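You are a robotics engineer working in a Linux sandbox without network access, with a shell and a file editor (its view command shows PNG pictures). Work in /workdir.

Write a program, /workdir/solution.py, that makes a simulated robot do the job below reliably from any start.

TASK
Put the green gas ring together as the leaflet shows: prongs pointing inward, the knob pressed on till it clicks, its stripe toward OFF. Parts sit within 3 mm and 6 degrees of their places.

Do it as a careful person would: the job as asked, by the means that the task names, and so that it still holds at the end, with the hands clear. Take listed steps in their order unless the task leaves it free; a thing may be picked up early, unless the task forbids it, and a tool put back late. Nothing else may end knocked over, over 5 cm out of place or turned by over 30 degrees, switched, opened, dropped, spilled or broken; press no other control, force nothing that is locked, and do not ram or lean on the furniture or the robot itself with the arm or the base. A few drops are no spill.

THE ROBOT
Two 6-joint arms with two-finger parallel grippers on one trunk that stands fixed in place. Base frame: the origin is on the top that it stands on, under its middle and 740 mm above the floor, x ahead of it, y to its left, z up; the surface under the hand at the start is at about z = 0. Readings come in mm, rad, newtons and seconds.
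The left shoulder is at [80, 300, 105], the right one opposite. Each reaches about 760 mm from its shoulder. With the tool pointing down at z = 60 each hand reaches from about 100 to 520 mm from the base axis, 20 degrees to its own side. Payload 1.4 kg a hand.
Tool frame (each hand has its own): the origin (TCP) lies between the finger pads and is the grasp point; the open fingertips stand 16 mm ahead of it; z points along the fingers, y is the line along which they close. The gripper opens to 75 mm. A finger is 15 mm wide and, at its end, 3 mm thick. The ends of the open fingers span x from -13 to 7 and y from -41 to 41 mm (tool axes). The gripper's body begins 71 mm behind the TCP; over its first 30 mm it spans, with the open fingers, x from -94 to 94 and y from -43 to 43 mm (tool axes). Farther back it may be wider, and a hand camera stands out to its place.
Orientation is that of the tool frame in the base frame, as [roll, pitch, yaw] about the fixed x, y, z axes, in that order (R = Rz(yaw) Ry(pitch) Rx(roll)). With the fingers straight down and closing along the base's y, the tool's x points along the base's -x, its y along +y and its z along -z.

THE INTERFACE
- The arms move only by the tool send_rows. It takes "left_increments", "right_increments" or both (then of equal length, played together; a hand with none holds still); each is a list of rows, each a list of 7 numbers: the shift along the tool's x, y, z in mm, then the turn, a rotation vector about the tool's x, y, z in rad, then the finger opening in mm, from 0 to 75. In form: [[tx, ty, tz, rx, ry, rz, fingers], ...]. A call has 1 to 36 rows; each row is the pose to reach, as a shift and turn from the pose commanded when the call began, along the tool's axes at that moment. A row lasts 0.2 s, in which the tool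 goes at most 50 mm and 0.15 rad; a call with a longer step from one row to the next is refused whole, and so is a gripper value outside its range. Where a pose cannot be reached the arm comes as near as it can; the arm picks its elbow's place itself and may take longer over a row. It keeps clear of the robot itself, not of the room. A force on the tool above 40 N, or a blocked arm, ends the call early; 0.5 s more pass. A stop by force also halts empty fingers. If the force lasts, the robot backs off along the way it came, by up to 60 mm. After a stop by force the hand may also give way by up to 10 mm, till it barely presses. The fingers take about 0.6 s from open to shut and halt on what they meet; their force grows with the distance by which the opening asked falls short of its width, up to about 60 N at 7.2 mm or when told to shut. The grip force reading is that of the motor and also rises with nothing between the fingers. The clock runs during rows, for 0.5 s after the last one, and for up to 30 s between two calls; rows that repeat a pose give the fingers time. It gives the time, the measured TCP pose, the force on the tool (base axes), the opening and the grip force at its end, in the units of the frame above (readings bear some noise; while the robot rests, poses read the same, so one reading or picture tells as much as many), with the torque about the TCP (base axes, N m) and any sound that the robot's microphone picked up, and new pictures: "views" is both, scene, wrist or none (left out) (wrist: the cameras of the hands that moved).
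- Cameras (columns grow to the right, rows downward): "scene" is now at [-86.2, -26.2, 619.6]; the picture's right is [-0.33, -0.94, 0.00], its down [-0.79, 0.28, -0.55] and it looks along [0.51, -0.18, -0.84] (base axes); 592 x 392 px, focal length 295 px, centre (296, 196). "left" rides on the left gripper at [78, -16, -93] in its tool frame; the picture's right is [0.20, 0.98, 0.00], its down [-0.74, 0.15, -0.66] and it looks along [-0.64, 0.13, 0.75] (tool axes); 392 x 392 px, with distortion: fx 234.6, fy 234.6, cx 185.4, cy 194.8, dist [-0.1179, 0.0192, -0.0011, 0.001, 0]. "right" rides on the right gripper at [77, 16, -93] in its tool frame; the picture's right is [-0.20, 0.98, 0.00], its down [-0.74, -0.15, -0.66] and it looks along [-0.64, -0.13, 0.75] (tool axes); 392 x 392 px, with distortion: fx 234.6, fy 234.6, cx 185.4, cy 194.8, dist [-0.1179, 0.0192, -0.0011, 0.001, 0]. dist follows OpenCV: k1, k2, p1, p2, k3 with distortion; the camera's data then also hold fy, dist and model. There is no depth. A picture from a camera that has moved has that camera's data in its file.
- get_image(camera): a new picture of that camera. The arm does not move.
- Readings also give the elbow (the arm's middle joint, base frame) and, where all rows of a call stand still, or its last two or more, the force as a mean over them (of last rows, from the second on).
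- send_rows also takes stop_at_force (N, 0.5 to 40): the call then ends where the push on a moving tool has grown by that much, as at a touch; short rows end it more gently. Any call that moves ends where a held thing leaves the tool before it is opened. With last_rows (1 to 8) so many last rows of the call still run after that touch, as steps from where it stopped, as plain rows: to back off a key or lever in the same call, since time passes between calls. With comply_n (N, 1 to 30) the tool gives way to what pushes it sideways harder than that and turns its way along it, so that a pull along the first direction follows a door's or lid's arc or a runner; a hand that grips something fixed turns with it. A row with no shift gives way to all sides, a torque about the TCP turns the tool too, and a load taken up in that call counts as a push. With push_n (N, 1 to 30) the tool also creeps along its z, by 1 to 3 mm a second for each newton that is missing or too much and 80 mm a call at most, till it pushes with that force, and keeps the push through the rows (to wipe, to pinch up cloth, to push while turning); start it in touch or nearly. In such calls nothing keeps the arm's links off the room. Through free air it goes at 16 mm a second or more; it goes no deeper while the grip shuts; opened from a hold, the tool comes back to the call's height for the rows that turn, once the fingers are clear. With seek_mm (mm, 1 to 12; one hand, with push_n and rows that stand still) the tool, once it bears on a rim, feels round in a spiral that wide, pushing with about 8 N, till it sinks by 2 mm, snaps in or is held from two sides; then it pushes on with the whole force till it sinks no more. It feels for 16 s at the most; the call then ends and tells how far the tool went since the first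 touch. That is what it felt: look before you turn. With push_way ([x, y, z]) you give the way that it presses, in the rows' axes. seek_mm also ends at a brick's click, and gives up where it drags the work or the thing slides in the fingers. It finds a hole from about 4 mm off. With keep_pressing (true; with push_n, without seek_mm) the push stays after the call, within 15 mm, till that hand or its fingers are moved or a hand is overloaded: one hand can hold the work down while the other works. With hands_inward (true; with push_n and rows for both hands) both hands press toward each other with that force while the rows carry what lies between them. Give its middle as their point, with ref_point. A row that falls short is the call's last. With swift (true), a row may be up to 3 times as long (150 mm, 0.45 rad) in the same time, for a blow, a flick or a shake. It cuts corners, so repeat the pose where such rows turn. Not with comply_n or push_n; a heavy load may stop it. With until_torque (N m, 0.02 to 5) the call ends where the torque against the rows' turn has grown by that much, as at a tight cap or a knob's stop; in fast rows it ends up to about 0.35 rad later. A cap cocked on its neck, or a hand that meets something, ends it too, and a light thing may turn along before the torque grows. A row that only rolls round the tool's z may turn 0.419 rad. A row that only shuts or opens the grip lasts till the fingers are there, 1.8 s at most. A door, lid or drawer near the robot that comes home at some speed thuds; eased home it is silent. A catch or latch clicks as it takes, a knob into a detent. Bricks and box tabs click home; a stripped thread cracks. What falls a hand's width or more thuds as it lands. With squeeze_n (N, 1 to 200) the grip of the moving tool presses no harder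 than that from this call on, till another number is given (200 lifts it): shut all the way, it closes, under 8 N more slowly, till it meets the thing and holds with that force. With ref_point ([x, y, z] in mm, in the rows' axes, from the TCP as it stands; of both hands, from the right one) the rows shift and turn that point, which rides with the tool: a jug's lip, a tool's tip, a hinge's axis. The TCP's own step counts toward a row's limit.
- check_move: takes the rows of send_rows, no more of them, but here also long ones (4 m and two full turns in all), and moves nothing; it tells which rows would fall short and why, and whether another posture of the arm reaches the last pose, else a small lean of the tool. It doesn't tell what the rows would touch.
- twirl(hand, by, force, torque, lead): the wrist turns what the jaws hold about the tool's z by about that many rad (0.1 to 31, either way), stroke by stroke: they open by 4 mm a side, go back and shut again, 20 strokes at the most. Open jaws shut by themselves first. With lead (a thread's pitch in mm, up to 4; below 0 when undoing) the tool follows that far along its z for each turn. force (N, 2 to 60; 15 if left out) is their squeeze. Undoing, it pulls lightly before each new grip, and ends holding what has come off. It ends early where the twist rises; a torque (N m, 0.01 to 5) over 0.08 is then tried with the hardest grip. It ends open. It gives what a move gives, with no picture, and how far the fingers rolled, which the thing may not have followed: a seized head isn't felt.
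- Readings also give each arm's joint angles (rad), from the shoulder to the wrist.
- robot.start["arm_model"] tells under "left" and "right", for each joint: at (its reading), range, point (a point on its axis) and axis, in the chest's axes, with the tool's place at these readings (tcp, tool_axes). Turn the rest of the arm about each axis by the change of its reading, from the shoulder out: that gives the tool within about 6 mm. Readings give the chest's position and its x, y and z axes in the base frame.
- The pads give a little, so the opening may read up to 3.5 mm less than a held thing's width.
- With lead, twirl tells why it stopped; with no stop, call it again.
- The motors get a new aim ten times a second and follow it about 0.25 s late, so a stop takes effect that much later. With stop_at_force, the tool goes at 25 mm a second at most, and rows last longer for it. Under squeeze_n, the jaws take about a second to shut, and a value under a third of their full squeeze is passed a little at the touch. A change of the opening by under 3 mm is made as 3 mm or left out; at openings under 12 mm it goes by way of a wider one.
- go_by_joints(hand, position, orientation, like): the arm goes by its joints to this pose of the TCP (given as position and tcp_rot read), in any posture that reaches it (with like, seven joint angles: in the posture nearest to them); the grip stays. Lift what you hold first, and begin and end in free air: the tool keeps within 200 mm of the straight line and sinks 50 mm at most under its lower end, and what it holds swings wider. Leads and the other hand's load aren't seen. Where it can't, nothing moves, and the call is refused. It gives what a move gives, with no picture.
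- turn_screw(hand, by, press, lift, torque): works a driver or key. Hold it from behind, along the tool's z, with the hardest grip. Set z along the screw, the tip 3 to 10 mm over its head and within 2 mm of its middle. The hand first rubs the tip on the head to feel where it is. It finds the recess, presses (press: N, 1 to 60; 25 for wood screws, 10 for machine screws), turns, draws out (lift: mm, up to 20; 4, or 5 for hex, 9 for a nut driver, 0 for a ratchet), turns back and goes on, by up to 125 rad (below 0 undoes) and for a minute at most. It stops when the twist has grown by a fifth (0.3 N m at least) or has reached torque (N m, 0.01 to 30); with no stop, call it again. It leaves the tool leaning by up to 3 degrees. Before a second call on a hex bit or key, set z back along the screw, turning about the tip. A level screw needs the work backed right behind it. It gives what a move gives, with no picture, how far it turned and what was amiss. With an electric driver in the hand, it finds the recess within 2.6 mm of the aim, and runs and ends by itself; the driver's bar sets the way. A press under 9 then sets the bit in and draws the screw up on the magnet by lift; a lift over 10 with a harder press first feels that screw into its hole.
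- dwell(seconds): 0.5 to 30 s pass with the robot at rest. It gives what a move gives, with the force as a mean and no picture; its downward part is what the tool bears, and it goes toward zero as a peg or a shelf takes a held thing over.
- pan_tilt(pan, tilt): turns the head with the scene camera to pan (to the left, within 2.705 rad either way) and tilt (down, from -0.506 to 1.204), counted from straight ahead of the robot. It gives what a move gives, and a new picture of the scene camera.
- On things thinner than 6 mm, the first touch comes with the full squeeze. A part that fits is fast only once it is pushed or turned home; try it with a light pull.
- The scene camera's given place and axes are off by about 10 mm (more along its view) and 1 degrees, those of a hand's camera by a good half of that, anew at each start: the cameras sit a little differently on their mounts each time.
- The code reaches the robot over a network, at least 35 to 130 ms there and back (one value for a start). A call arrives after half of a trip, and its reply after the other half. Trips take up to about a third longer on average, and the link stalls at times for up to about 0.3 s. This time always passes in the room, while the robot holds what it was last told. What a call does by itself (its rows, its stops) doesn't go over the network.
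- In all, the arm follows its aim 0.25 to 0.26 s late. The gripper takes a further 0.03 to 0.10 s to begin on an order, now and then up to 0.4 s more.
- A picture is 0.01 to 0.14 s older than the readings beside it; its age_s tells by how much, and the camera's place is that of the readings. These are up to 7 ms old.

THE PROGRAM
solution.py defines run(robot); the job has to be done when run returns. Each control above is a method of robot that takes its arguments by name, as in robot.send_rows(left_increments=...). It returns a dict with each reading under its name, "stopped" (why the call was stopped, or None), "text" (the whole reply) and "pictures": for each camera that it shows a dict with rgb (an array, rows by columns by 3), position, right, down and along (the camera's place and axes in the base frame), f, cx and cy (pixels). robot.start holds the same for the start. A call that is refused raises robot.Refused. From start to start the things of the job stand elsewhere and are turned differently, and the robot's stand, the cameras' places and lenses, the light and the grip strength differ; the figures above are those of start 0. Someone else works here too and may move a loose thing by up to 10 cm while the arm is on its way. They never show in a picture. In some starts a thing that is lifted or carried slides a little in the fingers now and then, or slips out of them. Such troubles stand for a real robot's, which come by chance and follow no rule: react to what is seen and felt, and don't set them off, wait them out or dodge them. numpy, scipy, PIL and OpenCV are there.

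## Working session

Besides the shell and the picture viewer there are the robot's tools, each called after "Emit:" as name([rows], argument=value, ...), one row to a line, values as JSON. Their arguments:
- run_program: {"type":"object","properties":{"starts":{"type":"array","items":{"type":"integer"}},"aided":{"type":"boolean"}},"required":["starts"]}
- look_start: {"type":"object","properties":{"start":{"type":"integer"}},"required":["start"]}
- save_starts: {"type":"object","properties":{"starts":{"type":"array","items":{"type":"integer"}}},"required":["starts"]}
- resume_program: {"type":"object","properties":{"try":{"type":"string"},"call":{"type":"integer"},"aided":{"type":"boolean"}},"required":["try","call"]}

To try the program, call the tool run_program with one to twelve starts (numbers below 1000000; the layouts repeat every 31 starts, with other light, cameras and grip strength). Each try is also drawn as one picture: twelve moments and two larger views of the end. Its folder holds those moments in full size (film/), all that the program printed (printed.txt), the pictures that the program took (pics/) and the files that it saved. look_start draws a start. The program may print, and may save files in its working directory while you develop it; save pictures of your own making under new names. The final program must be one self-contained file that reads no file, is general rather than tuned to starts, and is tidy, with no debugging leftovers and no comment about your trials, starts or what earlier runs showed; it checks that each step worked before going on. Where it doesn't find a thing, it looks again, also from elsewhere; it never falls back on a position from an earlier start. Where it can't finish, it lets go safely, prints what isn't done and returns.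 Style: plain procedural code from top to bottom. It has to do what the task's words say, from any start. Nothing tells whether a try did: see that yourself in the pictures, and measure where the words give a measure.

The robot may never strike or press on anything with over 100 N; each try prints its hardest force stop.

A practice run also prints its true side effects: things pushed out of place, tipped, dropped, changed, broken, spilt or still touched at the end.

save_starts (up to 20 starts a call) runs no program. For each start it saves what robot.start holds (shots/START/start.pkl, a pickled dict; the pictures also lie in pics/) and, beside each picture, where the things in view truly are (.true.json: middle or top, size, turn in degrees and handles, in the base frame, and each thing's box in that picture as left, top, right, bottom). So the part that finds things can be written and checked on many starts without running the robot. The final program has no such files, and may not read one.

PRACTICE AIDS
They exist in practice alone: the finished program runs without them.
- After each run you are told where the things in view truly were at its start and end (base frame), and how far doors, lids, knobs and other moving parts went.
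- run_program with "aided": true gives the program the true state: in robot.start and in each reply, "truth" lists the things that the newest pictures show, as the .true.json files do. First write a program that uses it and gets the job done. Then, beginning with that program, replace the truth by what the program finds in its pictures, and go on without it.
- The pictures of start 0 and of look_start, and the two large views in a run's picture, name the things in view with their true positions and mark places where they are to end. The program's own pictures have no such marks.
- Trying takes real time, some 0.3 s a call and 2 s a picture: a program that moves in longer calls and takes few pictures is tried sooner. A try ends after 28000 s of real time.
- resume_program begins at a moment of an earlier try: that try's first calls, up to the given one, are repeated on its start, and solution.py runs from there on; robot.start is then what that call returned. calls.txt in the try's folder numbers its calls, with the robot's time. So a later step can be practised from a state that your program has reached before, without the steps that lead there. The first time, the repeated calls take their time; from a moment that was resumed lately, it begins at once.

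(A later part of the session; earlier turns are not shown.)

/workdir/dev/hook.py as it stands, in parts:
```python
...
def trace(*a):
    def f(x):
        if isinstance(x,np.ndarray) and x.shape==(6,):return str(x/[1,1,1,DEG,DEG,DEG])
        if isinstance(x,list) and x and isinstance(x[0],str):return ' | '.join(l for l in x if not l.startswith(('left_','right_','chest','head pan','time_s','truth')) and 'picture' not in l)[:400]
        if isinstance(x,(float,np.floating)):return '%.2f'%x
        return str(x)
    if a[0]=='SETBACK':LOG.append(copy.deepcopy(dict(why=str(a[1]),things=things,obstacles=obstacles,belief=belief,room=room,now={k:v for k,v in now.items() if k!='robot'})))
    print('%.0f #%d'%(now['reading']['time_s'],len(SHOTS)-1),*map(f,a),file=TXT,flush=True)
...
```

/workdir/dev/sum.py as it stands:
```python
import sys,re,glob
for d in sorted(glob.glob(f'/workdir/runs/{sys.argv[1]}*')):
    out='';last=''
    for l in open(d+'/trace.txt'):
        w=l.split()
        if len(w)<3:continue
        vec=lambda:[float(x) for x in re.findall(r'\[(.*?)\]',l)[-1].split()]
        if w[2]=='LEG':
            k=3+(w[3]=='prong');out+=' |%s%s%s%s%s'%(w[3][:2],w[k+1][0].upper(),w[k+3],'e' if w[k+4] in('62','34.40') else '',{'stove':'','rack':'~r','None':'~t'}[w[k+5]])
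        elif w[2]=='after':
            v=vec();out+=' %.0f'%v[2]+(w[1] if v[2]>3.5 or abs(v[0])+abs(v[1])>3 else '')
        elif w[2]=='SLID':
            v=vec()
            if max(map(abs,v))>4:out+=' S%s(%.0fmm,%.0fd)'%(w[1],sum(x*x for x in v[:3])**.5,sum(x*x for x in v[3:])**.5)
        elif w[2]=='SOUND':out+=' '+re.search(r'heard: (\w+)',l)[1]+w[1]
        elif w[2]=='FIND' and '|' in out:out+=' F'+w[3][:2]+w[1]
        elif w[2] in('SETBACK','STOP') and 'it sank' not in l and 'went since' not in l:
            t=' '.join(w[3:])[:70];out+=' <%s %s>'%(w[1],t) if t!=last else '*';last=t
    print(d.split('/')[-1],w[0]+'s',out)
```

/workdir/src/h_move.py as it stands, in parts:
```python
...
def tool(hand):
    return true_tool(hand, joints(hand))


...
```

Emit:
run_program(starts=[32,34,47,48,57,65,79,70])

```text
start 32: the program ran to its end; ended at 1121 s after 493 calls; force stops 0; side effects: none; picture: runs/025_start32/film.png
truly, at the start (base frame, mm): gas ring body middle [327.0, 528.0, 37.0], turned -89.0 degrees; enamel drip dish middle [315.0, 819.0, 10.0], turned -108.0 degrees; burner head middle [77.0, 610.0, 16.0], turned 156.0 degrees; brass flame ring middle [101.0, 763.0, 7.0], turned -13.0 degrees; burner cap middle [241.0, 231.0, 8.0], turned -26.0 degrees; iron pot prong middle [379.0, 329.0, 44.0], turned -166.0 degrees; iron pot prong middle [388.0, 290.0, 44.0], turned -166.0 degrees; iron pot prong middle [398.0, 251.0, 44.0], turned -166.0 degrees; iron pot prong middle [407.0, 212.0, 44.0], turned -166.0 degrees; gas ring knob middle [231.0, 343.0, 14.0], turned -137.0 degrees; support rack middle [373.0, 265.0, 12.0], turned -76.0 degrees; long side board middle [335.0, -352.0, 40.0], turned -180.0 degrees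; long side board middle [335.0, -394.0, 40.0], turned -180.0 degrees; long board rack middle [335.0, -373.0, 10.0], turned -90.0 degrees; press bar middle [380.0, -185.0, 7.0], turned -90.0 degrees; leaflet middle [569.0, -185.0, 133.0], turned -90.0 degrees
truly, at the end (base frame, mm): gas ring body middle [327.0, 528.0, 37.0], turned -89.0 degrees; enamel drip dish middle [336.0, 529.0, 66.0], turned -179.0 degrees; burner head middle [335.0, 528.0, 77.0], turned 118.0 degrees; brass flame ring middle [336.0, 528.0, 93.0], turned -50.0 degrees; burner cap middle [336.0, 528.0, 102.0], turned 10.0 degrees; iron pot prong middle [288.0, 480.0, 90.0], turned -134.0 degrees; iron pot prong middle [286.0, 576.0, 90.0], turned 136.0 degrees; iron pot prong middle [383.0, 577.0, 90.0], turned 46.0 degrees; iron pot prong middle [384.0, 481.0, 90.0], turned -45.0 degrees; gas ring knob middle [223.0, 527.0, 73.0], turned -89.0 degrees; long side board middle [335.0, -394.0, 40.0], turned -180.0 degrees; long side board middle [335.0, -352.0, 40.0], turned -180.0 degrees; long board rack middle [335.0, -373.0, 10.0], turned -90.0 degrees; tofu press base middle [255.0, -185.0, 67.0], turned -90.0 degrees; support rack middle [371.0, 265.0, 12.0], turned -75.0 degrees; press bar middle [380.0, -185.0, 7.0], turned -90.0 degrees
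The gas ring is put together.

start 34: the program ran to its end; ended at 1777 s after 708 calls; force stops 0; side effects: gr finger1 is still touched; picture: runs/025_start34/film.png
truly, at the start (base frame, mm): gas ring body middle [331.0, 110.0, 37.0], turned -96.0 degrees; enamel drip dish middle [413.0, 429.0, 10.0], turned -134.0 degrees; burner head middle [243.0, 321.0, 16.0], turned 0.0 degrees; brass flame ring middle [160.0, 298.0, 7.0], turned -14.0 degrees; burner cap middle [163.0, -98.0, 8.0], turned -157.0 degrees; iron pot prong middle [309.0, -92.0, 44.0], turned -155.0 degrees; iron pot prong middle [325.0, -128.0, 44.0], turned -155.0 degrees; iron pot prong middle [342.0, -165.0, 44.0], turned -155.0 degrees; iron pot prong middle [359.0, -201.0, 44.0], turned -155.0 degrees; gas ring knob middle [450.0, -138.0, 14.0], turned -106.0 degrees; wooden plunger middle [370.0, -385.0, 29.0], turned -90.0 degrees; drain plate middle [275.0, -385.0, 6.0], turned -90.0 degrees; support rack middle [316.0, -155.0, 12.0], turned -65.0 degrees; rubber buffer middle [197.0, -355.0, 8.0], turned 90.0 degrees; leaflet middle [605.0, 75.0, 133.0], turned -90.0 degrees; press bar middle [380.0, -585.0, 7.0], turned -90.0 degrees
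truly, at the end (base frame, mm): gas ring body middle [331.0, 110.0, 37.0], turned -96.0 degrees; enamel drip dish middle [339.0, 108.0, 66.0], turned 153.0 degrees; burner head middle [339.0, 109.0, 77.0], turned -50.0 degrees; brass flame ring middle [338.0, 109.0, 93.0], turned 23.0 degrees; burner cap middle [338.0, 108.0, 102.0], turned -162.0 degrees; iron pot prong middle [382.0, 56.0, 90.0], turned -51.0 degrees; iron pot prong middle [102.0, 397.0, 141.0], turned 66.0 degrees; iron pot prong middle [341.0, -165.0, 44.0], turned -154.0 degrees; iron pot prong middle [359.0, -201.0, 44.0], turned -154.0 degrees; gas ring knob middle [450.0, -138.0, 14.0], turned -106.0 degrees; support rack middle [315.0, -155.0, 12.0], turned -64.0 degrees; leaflet middle [605.0, 75.0, 133.0], turned -90.0 degrees; tomato cup middle [175.0, 765.0, 21.0], turned -76.0 degrees
aborted 1988

start 47: the program ran to its end; ended at 996 s after 466 calls; force stops 0; side effects: none; picture: runs/025_start47/film.png
truly, at the start (base frame, mm): gas ring body middle [300.0, 387.0, 37.0], turned -89.0 degrees; enamel drip dish middle [325.0, 693.0, 10.0], turned 103.0 degrees; burner head middle [110.0, 582.0, 16.0], turned 89.0 degrees; brass flame ring middle [193.0, 548.0, 7.0], turned 85.0 degrees; burner cap middle [414.0, 28.0, 8.0], turned 79.0 degrees; iron pot prong middle [271.0, 205.0, 44.0], turned 158.0 degrees; iron pot prong middle [256.0, 168.0, 44.0], turned 158.0 degrees; iron pot prong middle [241.0, 131.0, 44.0], turned 158.0 degrees; iron pot prong middle [226.0, 94.0, 44.0], turned 158.0 degrees; gas ring knob middle [519.0, 211.0, 14.0], turned -7.0 degrees; press bar middle [380.0, -285.0, 7.0], turned -90.0 degrees; leaflet middle [569.0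, -285.0, 133.0], turned -90.0 degrees; tofu press base middle [255.0, -285.0, 67.0], turned -90.0 degrees; long side board middle [335.0, -452.0, 40.0], turned -180.0 degrees; long board rack middle [335.0, -473.0, 10.0], turned -90.0 degrees; long side board middle [335.0, -494.0, 40.0], turned -180.0 degrees
truly, at the end (base frame, mm): gas ring body middle [300.0, 387.0, 37.0], turned -89.0 degrees; enamel drip dish middle [308.0, 388.0, 66.0], turned 129.0 degrees; burner head middle [308.0, 388.0, 77.0], turned 40.0 degrees; brass flame ring middle [309.0, 387.0, 93.0], turned 65.0 degrees; burner cap middle [309.0, 387.0, 102.0], turned -135.0 degrees; iron pot prong middle [261.0, 338.0, 90.0], turned -134.0 degrees; iron pot prong middle [259.0, 435.0, 90.0], turned 137.0 degrees; iron pot prong middle [357.0, 340.0, 90.0], turned -44.0 degrees; iron pot prong middle [355.0, 437.0, 90.0], turned 45.0 degrees; gas ring knob middle [196.0, 385.0, 73.0], turned -89.0 degrees; tofu press base middle [255.0, -285.0, 67.0], turned -90.0 degrees; long side board middle [335.0, -452.0, 40.0], turned -180.0 degrees; long side board middle [335.0, -494.0, 40.0], turned -180.0 degrees; long board rack middle [335.0, -473.0, 10.0], turned -90.0 degrees; support rack middle [229.0, 157.0, 12.0], turned -112.0 degrees; press bar middle [380.0, -285.0, 7.0], turned -90.0 degrees
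The gas ring is put together.

start 48: the program ran to its end; ended at 1397 s after 636 calls; force stops 0; side effects: gr finger2 is still touched; picture: runs/025_start48/film.png
truly, at the start (base frame, mm): gas ring body middle [361.0, -138.0, 37.0], turned -42.0 degrees; enamel drip dish middle [138.0, 113.0, 10.0], turned -142.0 degrees; burner head middle [263.0, 40.0, 16.0], turned -61.0 degrees; brass flame ring middle [184.0, -27.0, 7.0], turned -124.0 degrees; burner cap middle [395.0, -484.0, 8.0], turned -123.0 degrees; iron pot prong middle [534.0, -208.0, 44.0], turned -116.0 degrees; iron pot prong middle [570.0, -225.0, 44.0], turned -116.0 degrees; iron pot prong middle [606.0, -243.0, 44.0], turned -116.0 degrees; iron pot prong middle [642.0, -261.0, 44.0], turned -116.0 degrees; gas ring knob middle [379.0, -379.0, 14.0], turned -64.0 degrees; support rack middle [579.0, -252.0, 12.0], turned -26.0 degrees; rubber buffer middle [602.0, -536.0, 8.0], turned 135.0 degrees; leaflet middle [548.0, 49.0, 133.0], turned -42.0 degrees; drain plate middle [679.0, -502.0, 6.0], turned -45.0 degrees; wooden plunger middle [746.0, -435.0, 29.0], turned -45.0 degrees
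truly, at the end (base frame, mm): gas ring body middle [314.0, -183.0, 37.0], turned -42.0 degrees; enamel drip dish middle [321.0, -177.0, 66.0], turned 163.0 degrees; burner head middle [320.0, -177.0, 77.0], turned -96.0 degrees; brass flame ring middle [320.0, -177.0, 93.0], turned -170.0 degrees; burner cap middle [320.0, -177.0, 102.0], turned -62.0 degrees; iron pot prong middle [388.0, -173.0, 90.0], turned 5.0 degrees; iron pot prong middle [316.0, -109.0, 90.0], turned 93.0 degrees; iron pot prong middle [274.0, -162.0, 140.0], turned -180.0 degrees; iron pot prong middle [641.0, -261.0, 44.0], turned -116.0 degrees; leaflet middle [548.0, 49.0, 133.0], turned -42.0 degrees; leaflet middle [-103.0, 674.0, 133.0], turned -45.0 degrees; support rack middle [578.0, -252.0, 12.0], turned -26.0 degrees; tomato cup middle [-205.0, 240.0, 21.0], turned -31.0 degrees; bean cup middle [-276.0, 304.0, 21.0], turned -39.0 degrees
Giving up: too much went wrong.
aborted 1658

start 57: the program ran to its end; ended at 1770 s after 693 calls; force stops 0; side effects: gr finger3 is still touched; picture: runs/025_start57/film.png
truly, at the start (base frame, mm): gas ring body middle [355.0, -157.0, 37.0], turned -45.0 degrees; enamel drip dish middle [199.0, -24.0, 10.0], turned 33.0 degrees; burner head middle [94.0, -127.0, 16.0], turned -155.0 degrees; brass flame ring middle [170.0, 144.0, 7.0], turned -101.0 degrees; burner cap middle [497.0, -487.0, 8.0], turned 161.0 degrees; iron pot prong middle [497.0, -253.0, 44.0], turned -150.0 degrees; iron pot prong middle [517.0, -288.0, 44.0], turned -150.0 degrees; iron pot prong middle [537.0, -322.0, 44.0], turned -150.0 degrees; iron pot prong middle [557.0, -357.0, 44.0], turned -150.0 degrees; gas ring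 knob middle [702.0, -248.0, 14.0], turned 66.0 degrees; leaflet middle [498.0, 112.0, 133.0], turned -52.0 degrees; rubber buffer middle [602.0, -536.0, 8.0], turned 135.0 degrees
truly, at the end (base frame, mm): gas ring body middle [355.0, -157.0, 37.0], turned -45.0 degrees; enamel drip dish middle [361.0, -151.0, 66.0], turned 53.0 degrees; burner head middle [361.0, -151.0, 77.0], turned 153.0 degrees; brass flame ring middle [362.0, -151.0, 93.0], turned -141.0 degrees; burner cap middle [362.0, -151.0, 102.0], turned -133.0 degrees; iron pot prong middle [360.0, -83.0, 90.0], turned 89.0 degrees; iron pot prong middle [429.0, -151.0, 90.0], turned 0.0 degrees; iron pot prong middle [360.0, -219.0, 90.0], turned -89.0 degrees; iron pot prong middle [656.0, -379.0, 48.0], turned -123.0 degrees; gas ring knob middle [702.0, -248.0, 14.0], turned 66.0 degrees; support rack middle [608.0, -373.0, 12.0], turned -33.0 degrees; wooden plunger middle [746.0, -435.0, 29.0], turned -45.0 degrees; drain plate middle [679.0, -502.0, 6.0], turned -45.0 degrees; leaflet middle [498.0, 112.0, 133.0], turned -52.0 degrees; press bar middle [894.0, -569.0, 7.0], turned -45.0 degrees; leaflet middle [1028.0, -436.0, 133.0], turned -45.0 degrees
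aborted 2342

start 65: the program ran to its end; ended at 2215 s after 909 calls; force stops 0; side effects: none; picture: runs/025_start65/film.png
truly, at the start (base frame, mm): gas ring body middle [331.0, 110.0, 37.0], turned -96.0 degrees; enamel drip dish middle [413.0, 429.0, 10.0], turned -134.0 degrees; burner head middle [243.0, 321.0, 16.0], turned 0.0 degrees; brass flame ring middle [160.0, 298.0, 7.0], turned -14.0 degrees; burner cap middle [163.0, -98.0, 8.0], turned -157.0 degrees; iron pot prong middle [309.0, -92.0, 44.0], turned -155.0 degrees; iron pot prong middle [325.0, -128.0, 44.0], turned -155.0 degrees; iron pot prong middle [342.0, -165.0, 44.0], turned -155.0 degrees; iron pot prong middle [359.0, -201.0, 44.0], turned -155.0 degrees; gas ring knob middle [450.0, -138.0, 14.0], turned -106.0 degrees; wooden plunger middle [370.0, -385.0, 29.0], turned -90.0 degrees; drain plate middle [275.0, -385.0, 6.0], turned -90.0 degrees; support rack middle [316.0, -155.0, 12.0], turned -65.0 degrees; rubber buffer middle [197.0, -355.0, 8.0], turned 90.0 degrees; leaflet middle [605.0, 75.0, 133.0], turned -90.0 degrees; press bar middle [380.0, -585.0, 7.0], turned -90.0 degrees
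truly, at the end (base frame, mm): gas ring body middle [331.0, 110.0, 37.0], turned -96.0 degrees; enamel drip dish middle [339.0, 108.0, 66.0], turned 151.0 degrees; burner head middle [280.0, 299.0, 19.0], turned -3.0 degrees; burner cap middle [163.0, -98.0, 8.0], turned -157.0 degrees; iron pot prong middle [309.0, -92.0, 44.0], turned -155.0 degrees; iron pot prong middle [325.0, -128.0, 44.0], turned -155.0 degrees; iron pot prong middle [342.0, -165.0, 44.0], turned -155.0 degrees; iron pot prong middle [359.0, -201.0, 44.0], turned -155.0 degrees; gas ring knob middle [450.0, -138.0, 14.0], turned -106.0 degrees; wooden plunger middle [370.0, -385.0, 29.0], turned -90.0 degrees; drain plate middle [275.0, -385.0, 6.0], turned -90.0 degrees; rubber buffer middle [197.0, -355.0, 8.0], turned 90.0 degrees; rubber buffer middle [197.0, -420.0, 8.0], turned 90.0 degrees; support rack middle [316.0, -155.0, 12.0], turned -65.0 degrees; press bar middle [380.0, -585.0, 7.0], turned -90.0 degrees; tofu press base middle [255.0, -585.0, 67.0], turned -90.0 degrees
aborted 2052

start 79: the program ran to its end; ended at 1208 s after 544 calls; force stops 0; side effects: gr finger2 is still touched; picture: runs/025_start79/film.png
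truly, at the start (base frame, mm): gas ring body middle [361.0, -138.0, 37.0], turned -42.0 degrees; enamel drip dish middle [138.0, 113.0, 10.0], turned -142.0 degrees; burner head middle [263.0, 40.0, 16.0], turned -61.0 degrees; brass flame ring middle [184.0, -27.0, 7.0], turned -124.0 degrees; burner cap middle [395.0, -484.0, 8.0], turned -123.0 degrees; iron pot prong middle [534.0, -208.0, 44.0], turned -116.0 degrees; iron pot prong middle [570.0, -225.0, 44.0], turned -116.0 degrees; iron pot prong middle [606.0, -243.0, 44.0], turned -116.0 degrees; iron pot prong middle [642.0, -261.0, 44.0], turned -116.0 degrees; gas ring knob middle [379.0, -379.0, 14.0], turned -64.0 degrees; support rack middle [579.0, -252.0, 12.0], turned -26.0 degrees; rubber buffer middle [602.0, -536.0, 8.0], turned 135.0 degrees; leaflet middle [548.0, 49.0, 133.0], turned -42.0 degrees; drain plate middle [679.0, -502.0, 6.0], turned -45.0 degrees; wooden plunger middle [746.0, -435.0, 29.0], turned -45.0 degrees; rubber buffer middle [648.0, -582.0, 8.0], turned 135.0 degrees
truly, at the end (base frame, mm): gas ring body middle [361.0, -138.0, 37.0], turned -42.0 degrees; enamel drip dish middle [366.0, -132.0, 66.0], turned 169.0 degrees; burner head middle [366.0, -132.0, 77.0], turned -111.0 degrees; brass flame ring middle [366.0, -132.0, 93.0], turned -99.0 degrees; burner cap middle [366.0, -132.0, 102.0], turned -51.0 degrees; iron pot prong middle [434.0, -128.0, 90.0], turned 3.0 degrees; iron pot prong middle [363.0, -64.0, 90.0], turned 93.0 degrees; iron pot prong middle [62.0, -10.0, 158.0], turned -131.0 degrees; iron pot prong middle [639.0, -260.0, 44.0], turned -117.0 degrees; gas ring knob middle [379.0, -379.0, 14.0], turned -64.0 degrees; leaflet middle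 [-103.0, 674.0, 133.0], turned -45.0 degrees; tomato cup middle [-205.0, 240.0, 21.0], turned -31.0 degrees; bean cup middle [-276.0, 304.0, 21.0], turned -39.0 degrees
Giving up: too much went wrong.
aborted 1394

start 70: the program ran to its end; ended at 1476 s after 1000 calls; force stops 0; side effects: none; picture: runs/025_start70/film.png
truly, at the start (base frame, mm): gas ring body middle [339.0, 149.0, 37.0], turned -94.0 degrees; enamel drip dish middle [352.0, 393.0, 10.0], turned -122.0 degrees; burner head middle [187.0, 359.0, 16.0], turned 154.0 degrees; brass flame ring middle [208.0, 470.0, 7.0], turned -153.0 degrees; burner cap middle [77.0, -93.0, 8.0], turned -13.0 degrees; iron pot prong middle [416.0, -29.0, 44.0], turned 178.0 degrees; iron pot prong middle [414.0, -69.0, 44.0], turned 178.0 degrees; iron pot prong middle [413.0, -109.0, 44.0], turned 178.0 degrees; iron pot prong middle [412.0, -149.0, 44.0], turned 178.0 degrees; gas ring knob middle [154.0, -218.0, 14.0], turned -144.0 degrees; wooden plunger middle [370.0, -335.0, 29.0], turned -90.0 degrees; drain plate middle [275.0, -335.0, 6.0], turned -90.0 degrees; leaflet middle [600.0, 184.0, 133.0], turned -91.0 degrees; rubber buffer middle [197.0, -305.0, 8.0], turned 90.0 degrees; support rack middle [394.0, -88.0, 12.0], turned -92.0 degrees; rubber buffer middle [197.0, -370.0, 8.0], turned 90.0 degrees
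truly, at the end (base frame, mm): gas ring body middle [339.0, 149.0, 37.0], turned -94.0 degrees; enamel drip dish middle [347.0, 148.0, 66.0], turned -149.0 degrees; burner head middle [347.0, 148.0, 77.0], turned 115.0 degrees; brass flame ring middle [346.0, 148.0, 93.0], turned 83.0 degrees; burner cap middle [346.0, 148.0, 102.0], turned 30.0 degrees; iron pot prong middle [302.0, 200.0, 90.0], turned 131.0 degrees; iron pot prong middle [295.0, 104.0, 90.0], turned -139.0 degrees; iron pot prong middle [398.0, 193.0, 90.0], turned 40.0 degrees; iron pot prong middle [392.0, 97.0, 90.0], turned -51.0 degrees; gas ring knob middle [106.0, -175.0, 14.0], turned -5.0 degrees; rubber buffer middle [197.0, -370.0, 8.0], turned 90.0 degrees; rubber buffer middle [197.0, -305.0, 8.0], turned 90.0 degrees; drain plate middle [275.0, -335.0, 6.0], turned -90.0 degrees; tofu press base middle [255.0, -535.0, 67.0], turned -90.0 degrees; wooden plunger middle [370.0, -335.0, 29.0], turned -90.0 degrees; press bar middle [380.0, -535.0, 7.0], turned -90.0 degrees
aborted 1657
```

```bash
cd /workdir; python3 dev/sum.py 025; for r in runs/025*; do tail -1 $r/trace.txt; done
```

```text
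025_start32 1121s  <#7 lost sight of the stove> |diL8 <#29 lost sight of the dish> Fdi#29 |diL0 5#43 |heL8 0 |riL16 3 |caL8 -1 |prL0 0 |prL23 1 |prL0 1 |prL0 1 |prL8 2 |knL8 snap#136 0
025_start34 1776s  |diL8 <#29 stopped in row 5 (left hand): the held thing left the tool; the comman> <#29 the left arm was stopped: stopped in row 5 (left hand): the held thing> Fdi#29 |diL0 3 |heL8 -1 |riL-27 3#57 3#60 3 6#68 <#68 the ring does not go into its place> |riL-19 1 |caL8 0 |prR16 -1 |prL16 1 |prR16 14#121 1 |prL8 11#142 11#146 11#152 10#157 <#157 the prong 1 does not go into its place> -1#162 12#166 -1#170 <#179 lost sight of the stove> Fst#179 <#188 no way to carry the prong 1>***
025_start47 996s  |diL8 4#28 |heL8 <#31 lost sight of the head> Fhe#31 |heL0* Fhe#35 |heL16* Fhe#40 |heL-10 1 |riL0 0 |caL29 1#69 |prL8 1 |prL8 -0 |prL-19 1 |prL0 1 |prL8 1 |knL23 snap#128 0
025_start48 1397s  |diR8 <#30 lost sight of the stove> Fst#30 S#40(9mm,2d) |diR0 5#51 |heR8 1 |riR8 -0 |caR8 1 |prR23 0 |prR8 -2 |prR-19 -0 |prR8 13#120 11#123 11#126 13#130 <#130 the prong 1 does not go into its place> 6#134 |prR0 0 |prR46 2#154 1#158 1#167 <#172 None right hand out of reach, approached as far as the arm can: row 3 > <#172 None right hand out of reach, approached as far as the arm can: row 4 >************** -18#176 <#176 the prong 2 does not go into its place> <#176 no way to carry the prong 2>**********
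025_start57 1770s  |diR8 3 |heR8 1 |riR16 3 |caR16 -1 |prR16 0 |prR16 15#85 15#89 15#93 2 |prR16 <#101 lost sight of the rack> Fra#101 |prR23 <#106 lost sight of the prong 1> <#111 the prong 1 does not sit right> |prR8 -0 |prR8 2 |prR29 -0 |prR29 14#147 14#151 3#154 3#159 <#159 the prong 3 does not go into its place> <#166 lost sight of the rack> Fra#166 <#187 no way to carry the prong 3>*
025_start65 2215s  |diL8 S#31(6mm,1d) 3 |heL8 <#39 stopped in row 5 (left hand): the held thing left the tool; the comman> <#39 the left arm was stopped: stopped in row 5 (left hand): the held thing> Fhe#39 |heL0 <#45 stopped in row 5 (left hand): the held thing left the tool; the comman> <#45 the left arm was stopped: stopped in row 5 (left hand): the held thing> Fhe#45 <#85 the head is nowhere to be seen> Fhe#85* Fhe#125* Fhe#162* Fhe#202* Fhe#240
025_start70 1475s  |diL8 2 |heL0 0 |riL8 2 |caL0 -1 |prR23 1#71 -2 |prL16 -2 |prR23 1 -1 |prL8 -1 |prL23 1 |prR23 1#140 -0 |knL34 <#148 lost sight of the knob> Fkn#148 <#149 no way to take the knob>*****
025_start79 1208s  |diR8 6#32 |heR8 1 |riR8 1 |caR8 1 |prR23 1 |prR16 -1 |prR-19 -0 |prR8 1 |prR53 3#111 -0#118 -0#127 <#129 None right hand out of reach, approached as far as the arm can: row 20> <#129 None right hand out of reach, approached as far as the arm can: row 11> <#129 None right hand out of reach, approached as far as the arm can: row 4 > <#129 None right hand out of reach, approached as far as the arm can: row 9 > <#130 None right hand out of reach, approached as far as the arm can: row 6 > <#130 None right hand out of reach, approached as far as the arm can: row 2 >** <#131 None right hand out of reach, approached as far as the arm can: row 1 >*** <#132 None right hand out of reach, approached as far as the arm can: row 2 >**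 <#133 None right hand out of reach, approached as far as the arm can: row 1 >*********** <#135 None right hand out of reach, approached as far as the arm can: row 3 > <#135 None right hand out of reach, approached as far as the arm can: row 2 > 45#136* <#136 the prong 2 does not go into its place> <#136 no way to carry the prong 2>************
1121 #137 real 1333 cpu 159
1776 #188 real 1988 cpu 153
996 #129 real 1200 cpu 101
1397 #176 real 1658 cpu 117
1770 #187 real 2342 cpu 496
2215 #240 real 2052 cpu 635
1475 #149 real 1657 cpu 169
1208 #136 real 1394 cpu 93
```

```bash
cd /workdir; cat > dev/tr.sh <<'E'
#!/bin/bash
# tr.sh RUN from to [all]
awk -v a=$2 -v b=$3 '{n=substr($2,2)+0} n>=a&&n<=b' /workdir/runs/$1/trace.txt | { if [ -z "$4" ]; then grep -v "settle\|   fit"; else cat; fi; } | sed -E 's/(left|right) joints allow a turn about the tool.s z of: \[[^]]*\] \|?//; s/the commanded pose is now the measured one//g; s/the (left|right) tool went since the first touch/went/g' | grep -v "STOP stopped in row 3" | cut -c1-${W:-170}
E
chmod +x dev/tr.sh; dev/tr.sh 025_start34 132 188; dev/tr.sh 025_start34 24 30
```

```text
1122 #132 grip prong 1 [ 0.63 -0.01  1.03 -0.18 -0.16  0.27]
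1127 #133    prong -0.96 -0.04 0.14 True 27.60
1136 #134    prong 2.06 0.11 0.22 False 52.72
1136 #134 align prong 1 [ 4.05 -0.13 52.72  1.02  2.04  0.23]
1140 #135    prong 2.47 0.03 0.15 True 29.43
1140 #135 align prong 1 [-0.77 -0.81 29.44 -0.22  0.09 -0.05]
1156 #136    prong 2.53 0.01 0.15 True 18.83
1156 #136 align prong 1 [ 0.97 -0.69 18.83 -0.05  0.11  0.53]
1169 #137    prong 2.52 0.02 0.09 True 18.26
1169 #137 align prong 1 [-0.47  0.99 18.26 -0.15 -0.35 -0.53]
1185 #138    prong 2.55 0.03 -0.07 True 19.36
1185 #138 align prong 1 [-1.21  0.51 19.36  0.18 -0.1   0.1 ]
1190 #139    prong 2.57 0.01 -0.01 True 20.58
1190 #139 align prong 1 [ 1.31 -1.07 20.58 -0.07  0.28  0.68]
1206 #140    prong 2.57 0.04 -0.11 True 18.02
1206 #140 align prong 1 [-1.28  1.5  18.02  0.14 -0.08 -0.82]
1222 #141    prong 2.59 0.01 -0.03 True 18.87
1222 #141 align prong 1 [ 0.7  -0.88 18.87 -0.03  0.08  0.69]
1257 #141 press  went: [0.2, 0.3, 0.0] [-7.2, 1.4, 9.8]
1261 #141 press [1.3, -0.8, 14.6]
1262 #142    prong 2.45 -0.05 0.25 True 10.96
1262 #142 after prong 1 [-1.48  0.71 10.97  2.56  1.26 -1.17]
1264 #143    prong 2.51 -0.00 0.04 True 19.28
1264 #143 align prong 1 [-1.01  0.11 19.29  2.48  1.17 -1.05]
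1268 #144    prong 2.51 -0.02 0.10 True 19.45
1268 #144 align prong 1 [ 1.52 -0.28 19.45 -0.03  0.09  0.51]
1285 #145    prong 2.49 0.00 0.11 True 16.70
1285 #145 align prong 1 [-0.22  0.35 16.71  0.05 -0.3  -0.43]
1303 #145 press  went: [-0.3, -0.6, -0.2] [-0.7, 0.1, 13.8]
1307 #145 press [1.3, -0.6, 13.1]
1308 #146    prong 2.38 0.09 -0.01 True 10.65
1308 #146 after prong 1 [-0.22  0.36 10.65  2.19  1.58 -0.95]
1310 #147    prong 2.45 0.15 -0.20 True 20.09
1310 #147 align prong 1 [ 0.7  -0.65 20.09  2.04  1.37 -1.05]
1318 #148    prong 2.85 0.14 -0.19 True 18.95
1318 #148 align prong 1 [ 1.27 -0.36 18.95  0.01  0.01  0.44]
1323 #149    prong 3.39 0.28 0.07 True 16.79
1323 #149 align prong 1 [-0.91  0.17 16.79 -0.01  0.13 -0.33]
1327 #150    prong 3.78 0.31 0.15 True 18.22
1327 #150 align prong 1 [ 0.63 -0.45 18.22  0.02  0.4   0.47]
1344 #151    prong 4.10 0.24 0.15 True 15.81
1344 #151 align prong 1 [-0.26  0.29 15.81 -0.17 -0.12 -0.55]
1362 #151 press  went: [0.4, 0.3, 0.0] [-8.5, 2.7, 9.9]
1366 #151 press [1.5, -0.7, 13.6]
1367 #152    prong 4.10 0.48 -0.15 True 11.14
1367 #152 after prong 1 [ 0.34  0.19 11.14  2.39  0.35 -1.42]
1369 #153    prong 4.23 0.33 -0.04 True 19.28
1369 #153 align prong 1 [ 0.15  0.07 19.28  2.34  0.47 -1.39]
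1385 #154    prong 4.40 0.28 -0.05 True 18.13
1385 #154 align prong 1 [ 0.83 -0.84 18.13 -0.27  0.06  0.51]
1401 #155    prong 4.42 0.16 0.15 True 16.27
1401 #155 align prong 1 [-1.02  0.7  16.28 -0.01 -0.03 -0.66]
1418 #156    prong 4.47 0.14 0.17 True 18.90
1418 #156 align prong 1 [ 0.09 -0.   18.9  -0.02 -0.07  0.03]
1436 #156 press  went: [-1.7, -1.2, -0.6] [0.7, -0.9, 11.1]
1441 #156 press [1.5, -1.2, 14.5]
1442 #157    prong 4.39 0.31 -0.11 True 10.01
1442 #157 after prong 1 [ 0.71  0.   10.    2.58  2.56 -0.6 ]
1444 #157 SETBACK the prong 1 does not go into its place
1454 #158    prong 4.61 -1.52 1.46 True 54.62
1454 #158 align prong 1 [-0.06 -0.16 54.67 -3.93  1.41 -0.94]
1459 #159    prong 4.53 -1.88 2.24 True 31.21
1459 #159 align prong 1 [-2.19 -1.67 31.25 -0.03  1.09  0.24]
1467 #160    prong 4.52 -3.67 3.87 True 18.16
1467 #160 align prong 1 [-2.66  0.73 18.21  0.44  1.68  0.03]
1475 #161    prong 4.38 -2.92 3.27 True 19.29
1475 #161 align prong 1 [ 0.18 -0.67 19.25  0.21 -0.36  0.4 ]
1481 #161 press  went: [0.9, 1.6, -13.2] | stopped in row 3 (left hand): it sank and bears again, or is held from two sides;  [0.0, 0.2, 0.2]
1485 #161 press [1.5, -2.7, 15.2]
1486 #162    prong 4.37 0.22 0.06 True -1.12
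1486 #162 after prong 1 [ 5.75  0.85 -1.08 -3.7  -4.3   1.41]
1488 #163    prong 4.52 0.35 -0.28 True 18.52
1488 #163 align prong 1 [ 6.05  0.4  18.56 -3.67 -4.46  1.68]
1493 #164    prong 4.61 0.42 -0.45 True 31.16
1493 #164 align prong 1 [ 0.18 -0.87 31.15 -0.23 -0.31  0.27]
1502 #165    prong 4.79 0.46 -0.70 True 18.30
1502 #165 align prong 1 [ 0.34 -0.47 18.29  0.01 -0.02  0.2 ]
1520 #165 press  went: [0.4, 0.4, -0.1] [-1.7, 5.6, 10.6]
1524 #165 press [2.0, -0.6, 15.6]
1525 #166    prong 4.78 0.35 -0.56 True 12.37
1525 #166 after prong 1 [ 2.02 -0.85 12.37 -2.97 -0.52  1.98]
1527 #167    prong 4.71 -0.84 0.90 True 17.49
1527 #167 align prong 1 [ 0.88  0.16 17.51 -2.    0.91  0.28]
1531 #168    prong 4.64 -3.71 3.71 True 17.96
1531 #168 align prong 1 [-3.13  0.33 18.05  0.12  2.43 -0.15]
1539 #169    prong 4.50 -2.82 3.08 True 18.14
1539 #169 align prong 1 [-0.03 -0.25 18.1   0.49 -0.66 -0.01]
1554 #169 press  went: [1.3, 0.3, -13.0] | stopped in row 3 (left hand): it sank and bears again, or is held from two sides;  [-1.7, 1.0, -0.9]
1558 #169 press [0.9, -0.8, 12.8]
1558 #170    prong 4.46 0.17 0.00 True -1.25
1558 #170 after prong 1 [ 5.91  0.86 -1.21 -3.26 -4.95  1.88]
1561 #171    prong 4.51 0.28 -0.36 True 17.87
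1561 #171 align prong 1 [ 6.32  2.01 17.91 -2.96 -5.38  2.17]
1566 #172    prong 4.19 -0.04 0.03 True 31.04
1566 #172 align prong 1 [-1.03  0.79 31.03  0.    0.73  0.11]
1582 #173    prong 4.20 0.09 -0.46 True 17.63
1582 #173 align prong 1 [ 1.85 -0.09 17.62  0.11  0.35  0.04]
1598 #174    prong 4.30 0.41 -1.24 True 18.48
1598 #174 align prong 1 [ 2.7   0.42 18.46  0.14  0.05  0.29]
1615 #175    prong 4.21 0.41 -1.16 True 19.26
1615 #175 align prong 1 [ 0.81  0.43 19.24  0.27  0.99  0.16]
1631 #176    prong 3.96 -1.35 0.50 False 18.83
1631 #176 align prong 1 [-0.21 -0.46 18.72  0.78  2.41 -1.16]
1648 #177    prong 20.38 1.84 -1.08 False 5.11
1648 #177 align prong 1 [ 2.94  0.77  3.4  -0.28  2.75  0.86]
1665 #178    prong 18.99 -0.82 0.31 False 59.86
1665 #178 align prong 1 [ 47.23 -85.98  59.45 -14.39  12.95  -3.28]
1704 #178 press  went: [0.7, -0.2, -0.2] [2.2, -1.2, 5.1]
1708 #178 press [2.9, -0.6, 10.8]
1709 #179 SETBACK lost sight of the stove
1712 #179 FIND stove
1738 #187   stove [69, 66, 66, 68, 65, 67]
1776 #188 FOUND stove st 331,108 le 542,92 ra 308,-157 kn 440,-143
1776 #188   no reach left [0.56, 0.12, 1.29, 1.48, 1.91, 1.18] 19 left hand would fall short: row 19 (row 19: the arm would meet the other arm; short by 18.0 mm and 0.017
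1776 #188   no reach left [0.56, 0.12, 1.29, 1.48, 1.91, 1.18] 20 left hand would fall short: row 19, 20 (row 19: the arm would meet the other arm; short by 16.0 mm and 0
1776 #188   no reach left [0.56, 0.12, 1.29, 1.48, 1.91, 1.18] 21 left hand would fall short: row 18, 19, 20, 21 (row 18: the arm would meet the other arm; short by 7.0 m
1776 #188 SETBACK no way to carry the prong 1
1776 #188 SETBACK no way to carry the prong 1
1776 #188   no reach left [0.56, 0.12, 1.29, 1.48, 1.91, 1.18] 19 left hand would fall short: row 19 (row 19: the arm would meet the other arm; short by 18.0 mm and 0.017
1776 #188   no reach left [0.56, 0.12, 1.29, 1.48, 1.91, 1.18] 20 left hand would fall short: row 19, 20 (row 19: the arm would meet the other arm; short by 16.0 mm and 0
1776 #188   no reach left [0.56, 0.12, 1.29, 1.48, 1.91, 1.18] 21 left hand would fall short: row 18, 19, 20, 21 (row 18: the arm would meet the other arm; short by 7.0 m
1776 #188 SETBACK no way to carry the prong 1
1776 #188 SETBACK no way to carry the prong 1
1776 #188 real 1988 cpu 153
153 #24   spot knob knob 0.80
153 #24 FOUND knob [ 440. -143.] -16
169 #25 LEG dish left 6.67 8 3 stove [0. 0.]
187 #28 grip dish [ 1.97  2.06 -0.84 -0.57  0.46 -0.14]
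190 #29    held dish 0.46 0.45
193 #29 STOP stopped in row 5 (left hand): the held thing left the tool;   stopped in row 5 (left hand): the held thing left the tool; 
194 #29 SETBACK the left arm was stopped: stopped in row 5 (left hand): the held thing left the tool; 
198 #29 FIND dish
204 #30   spot dish dish 0.66 cap 0.31
204 #30 FOUND dish [404. 427.] 0
```

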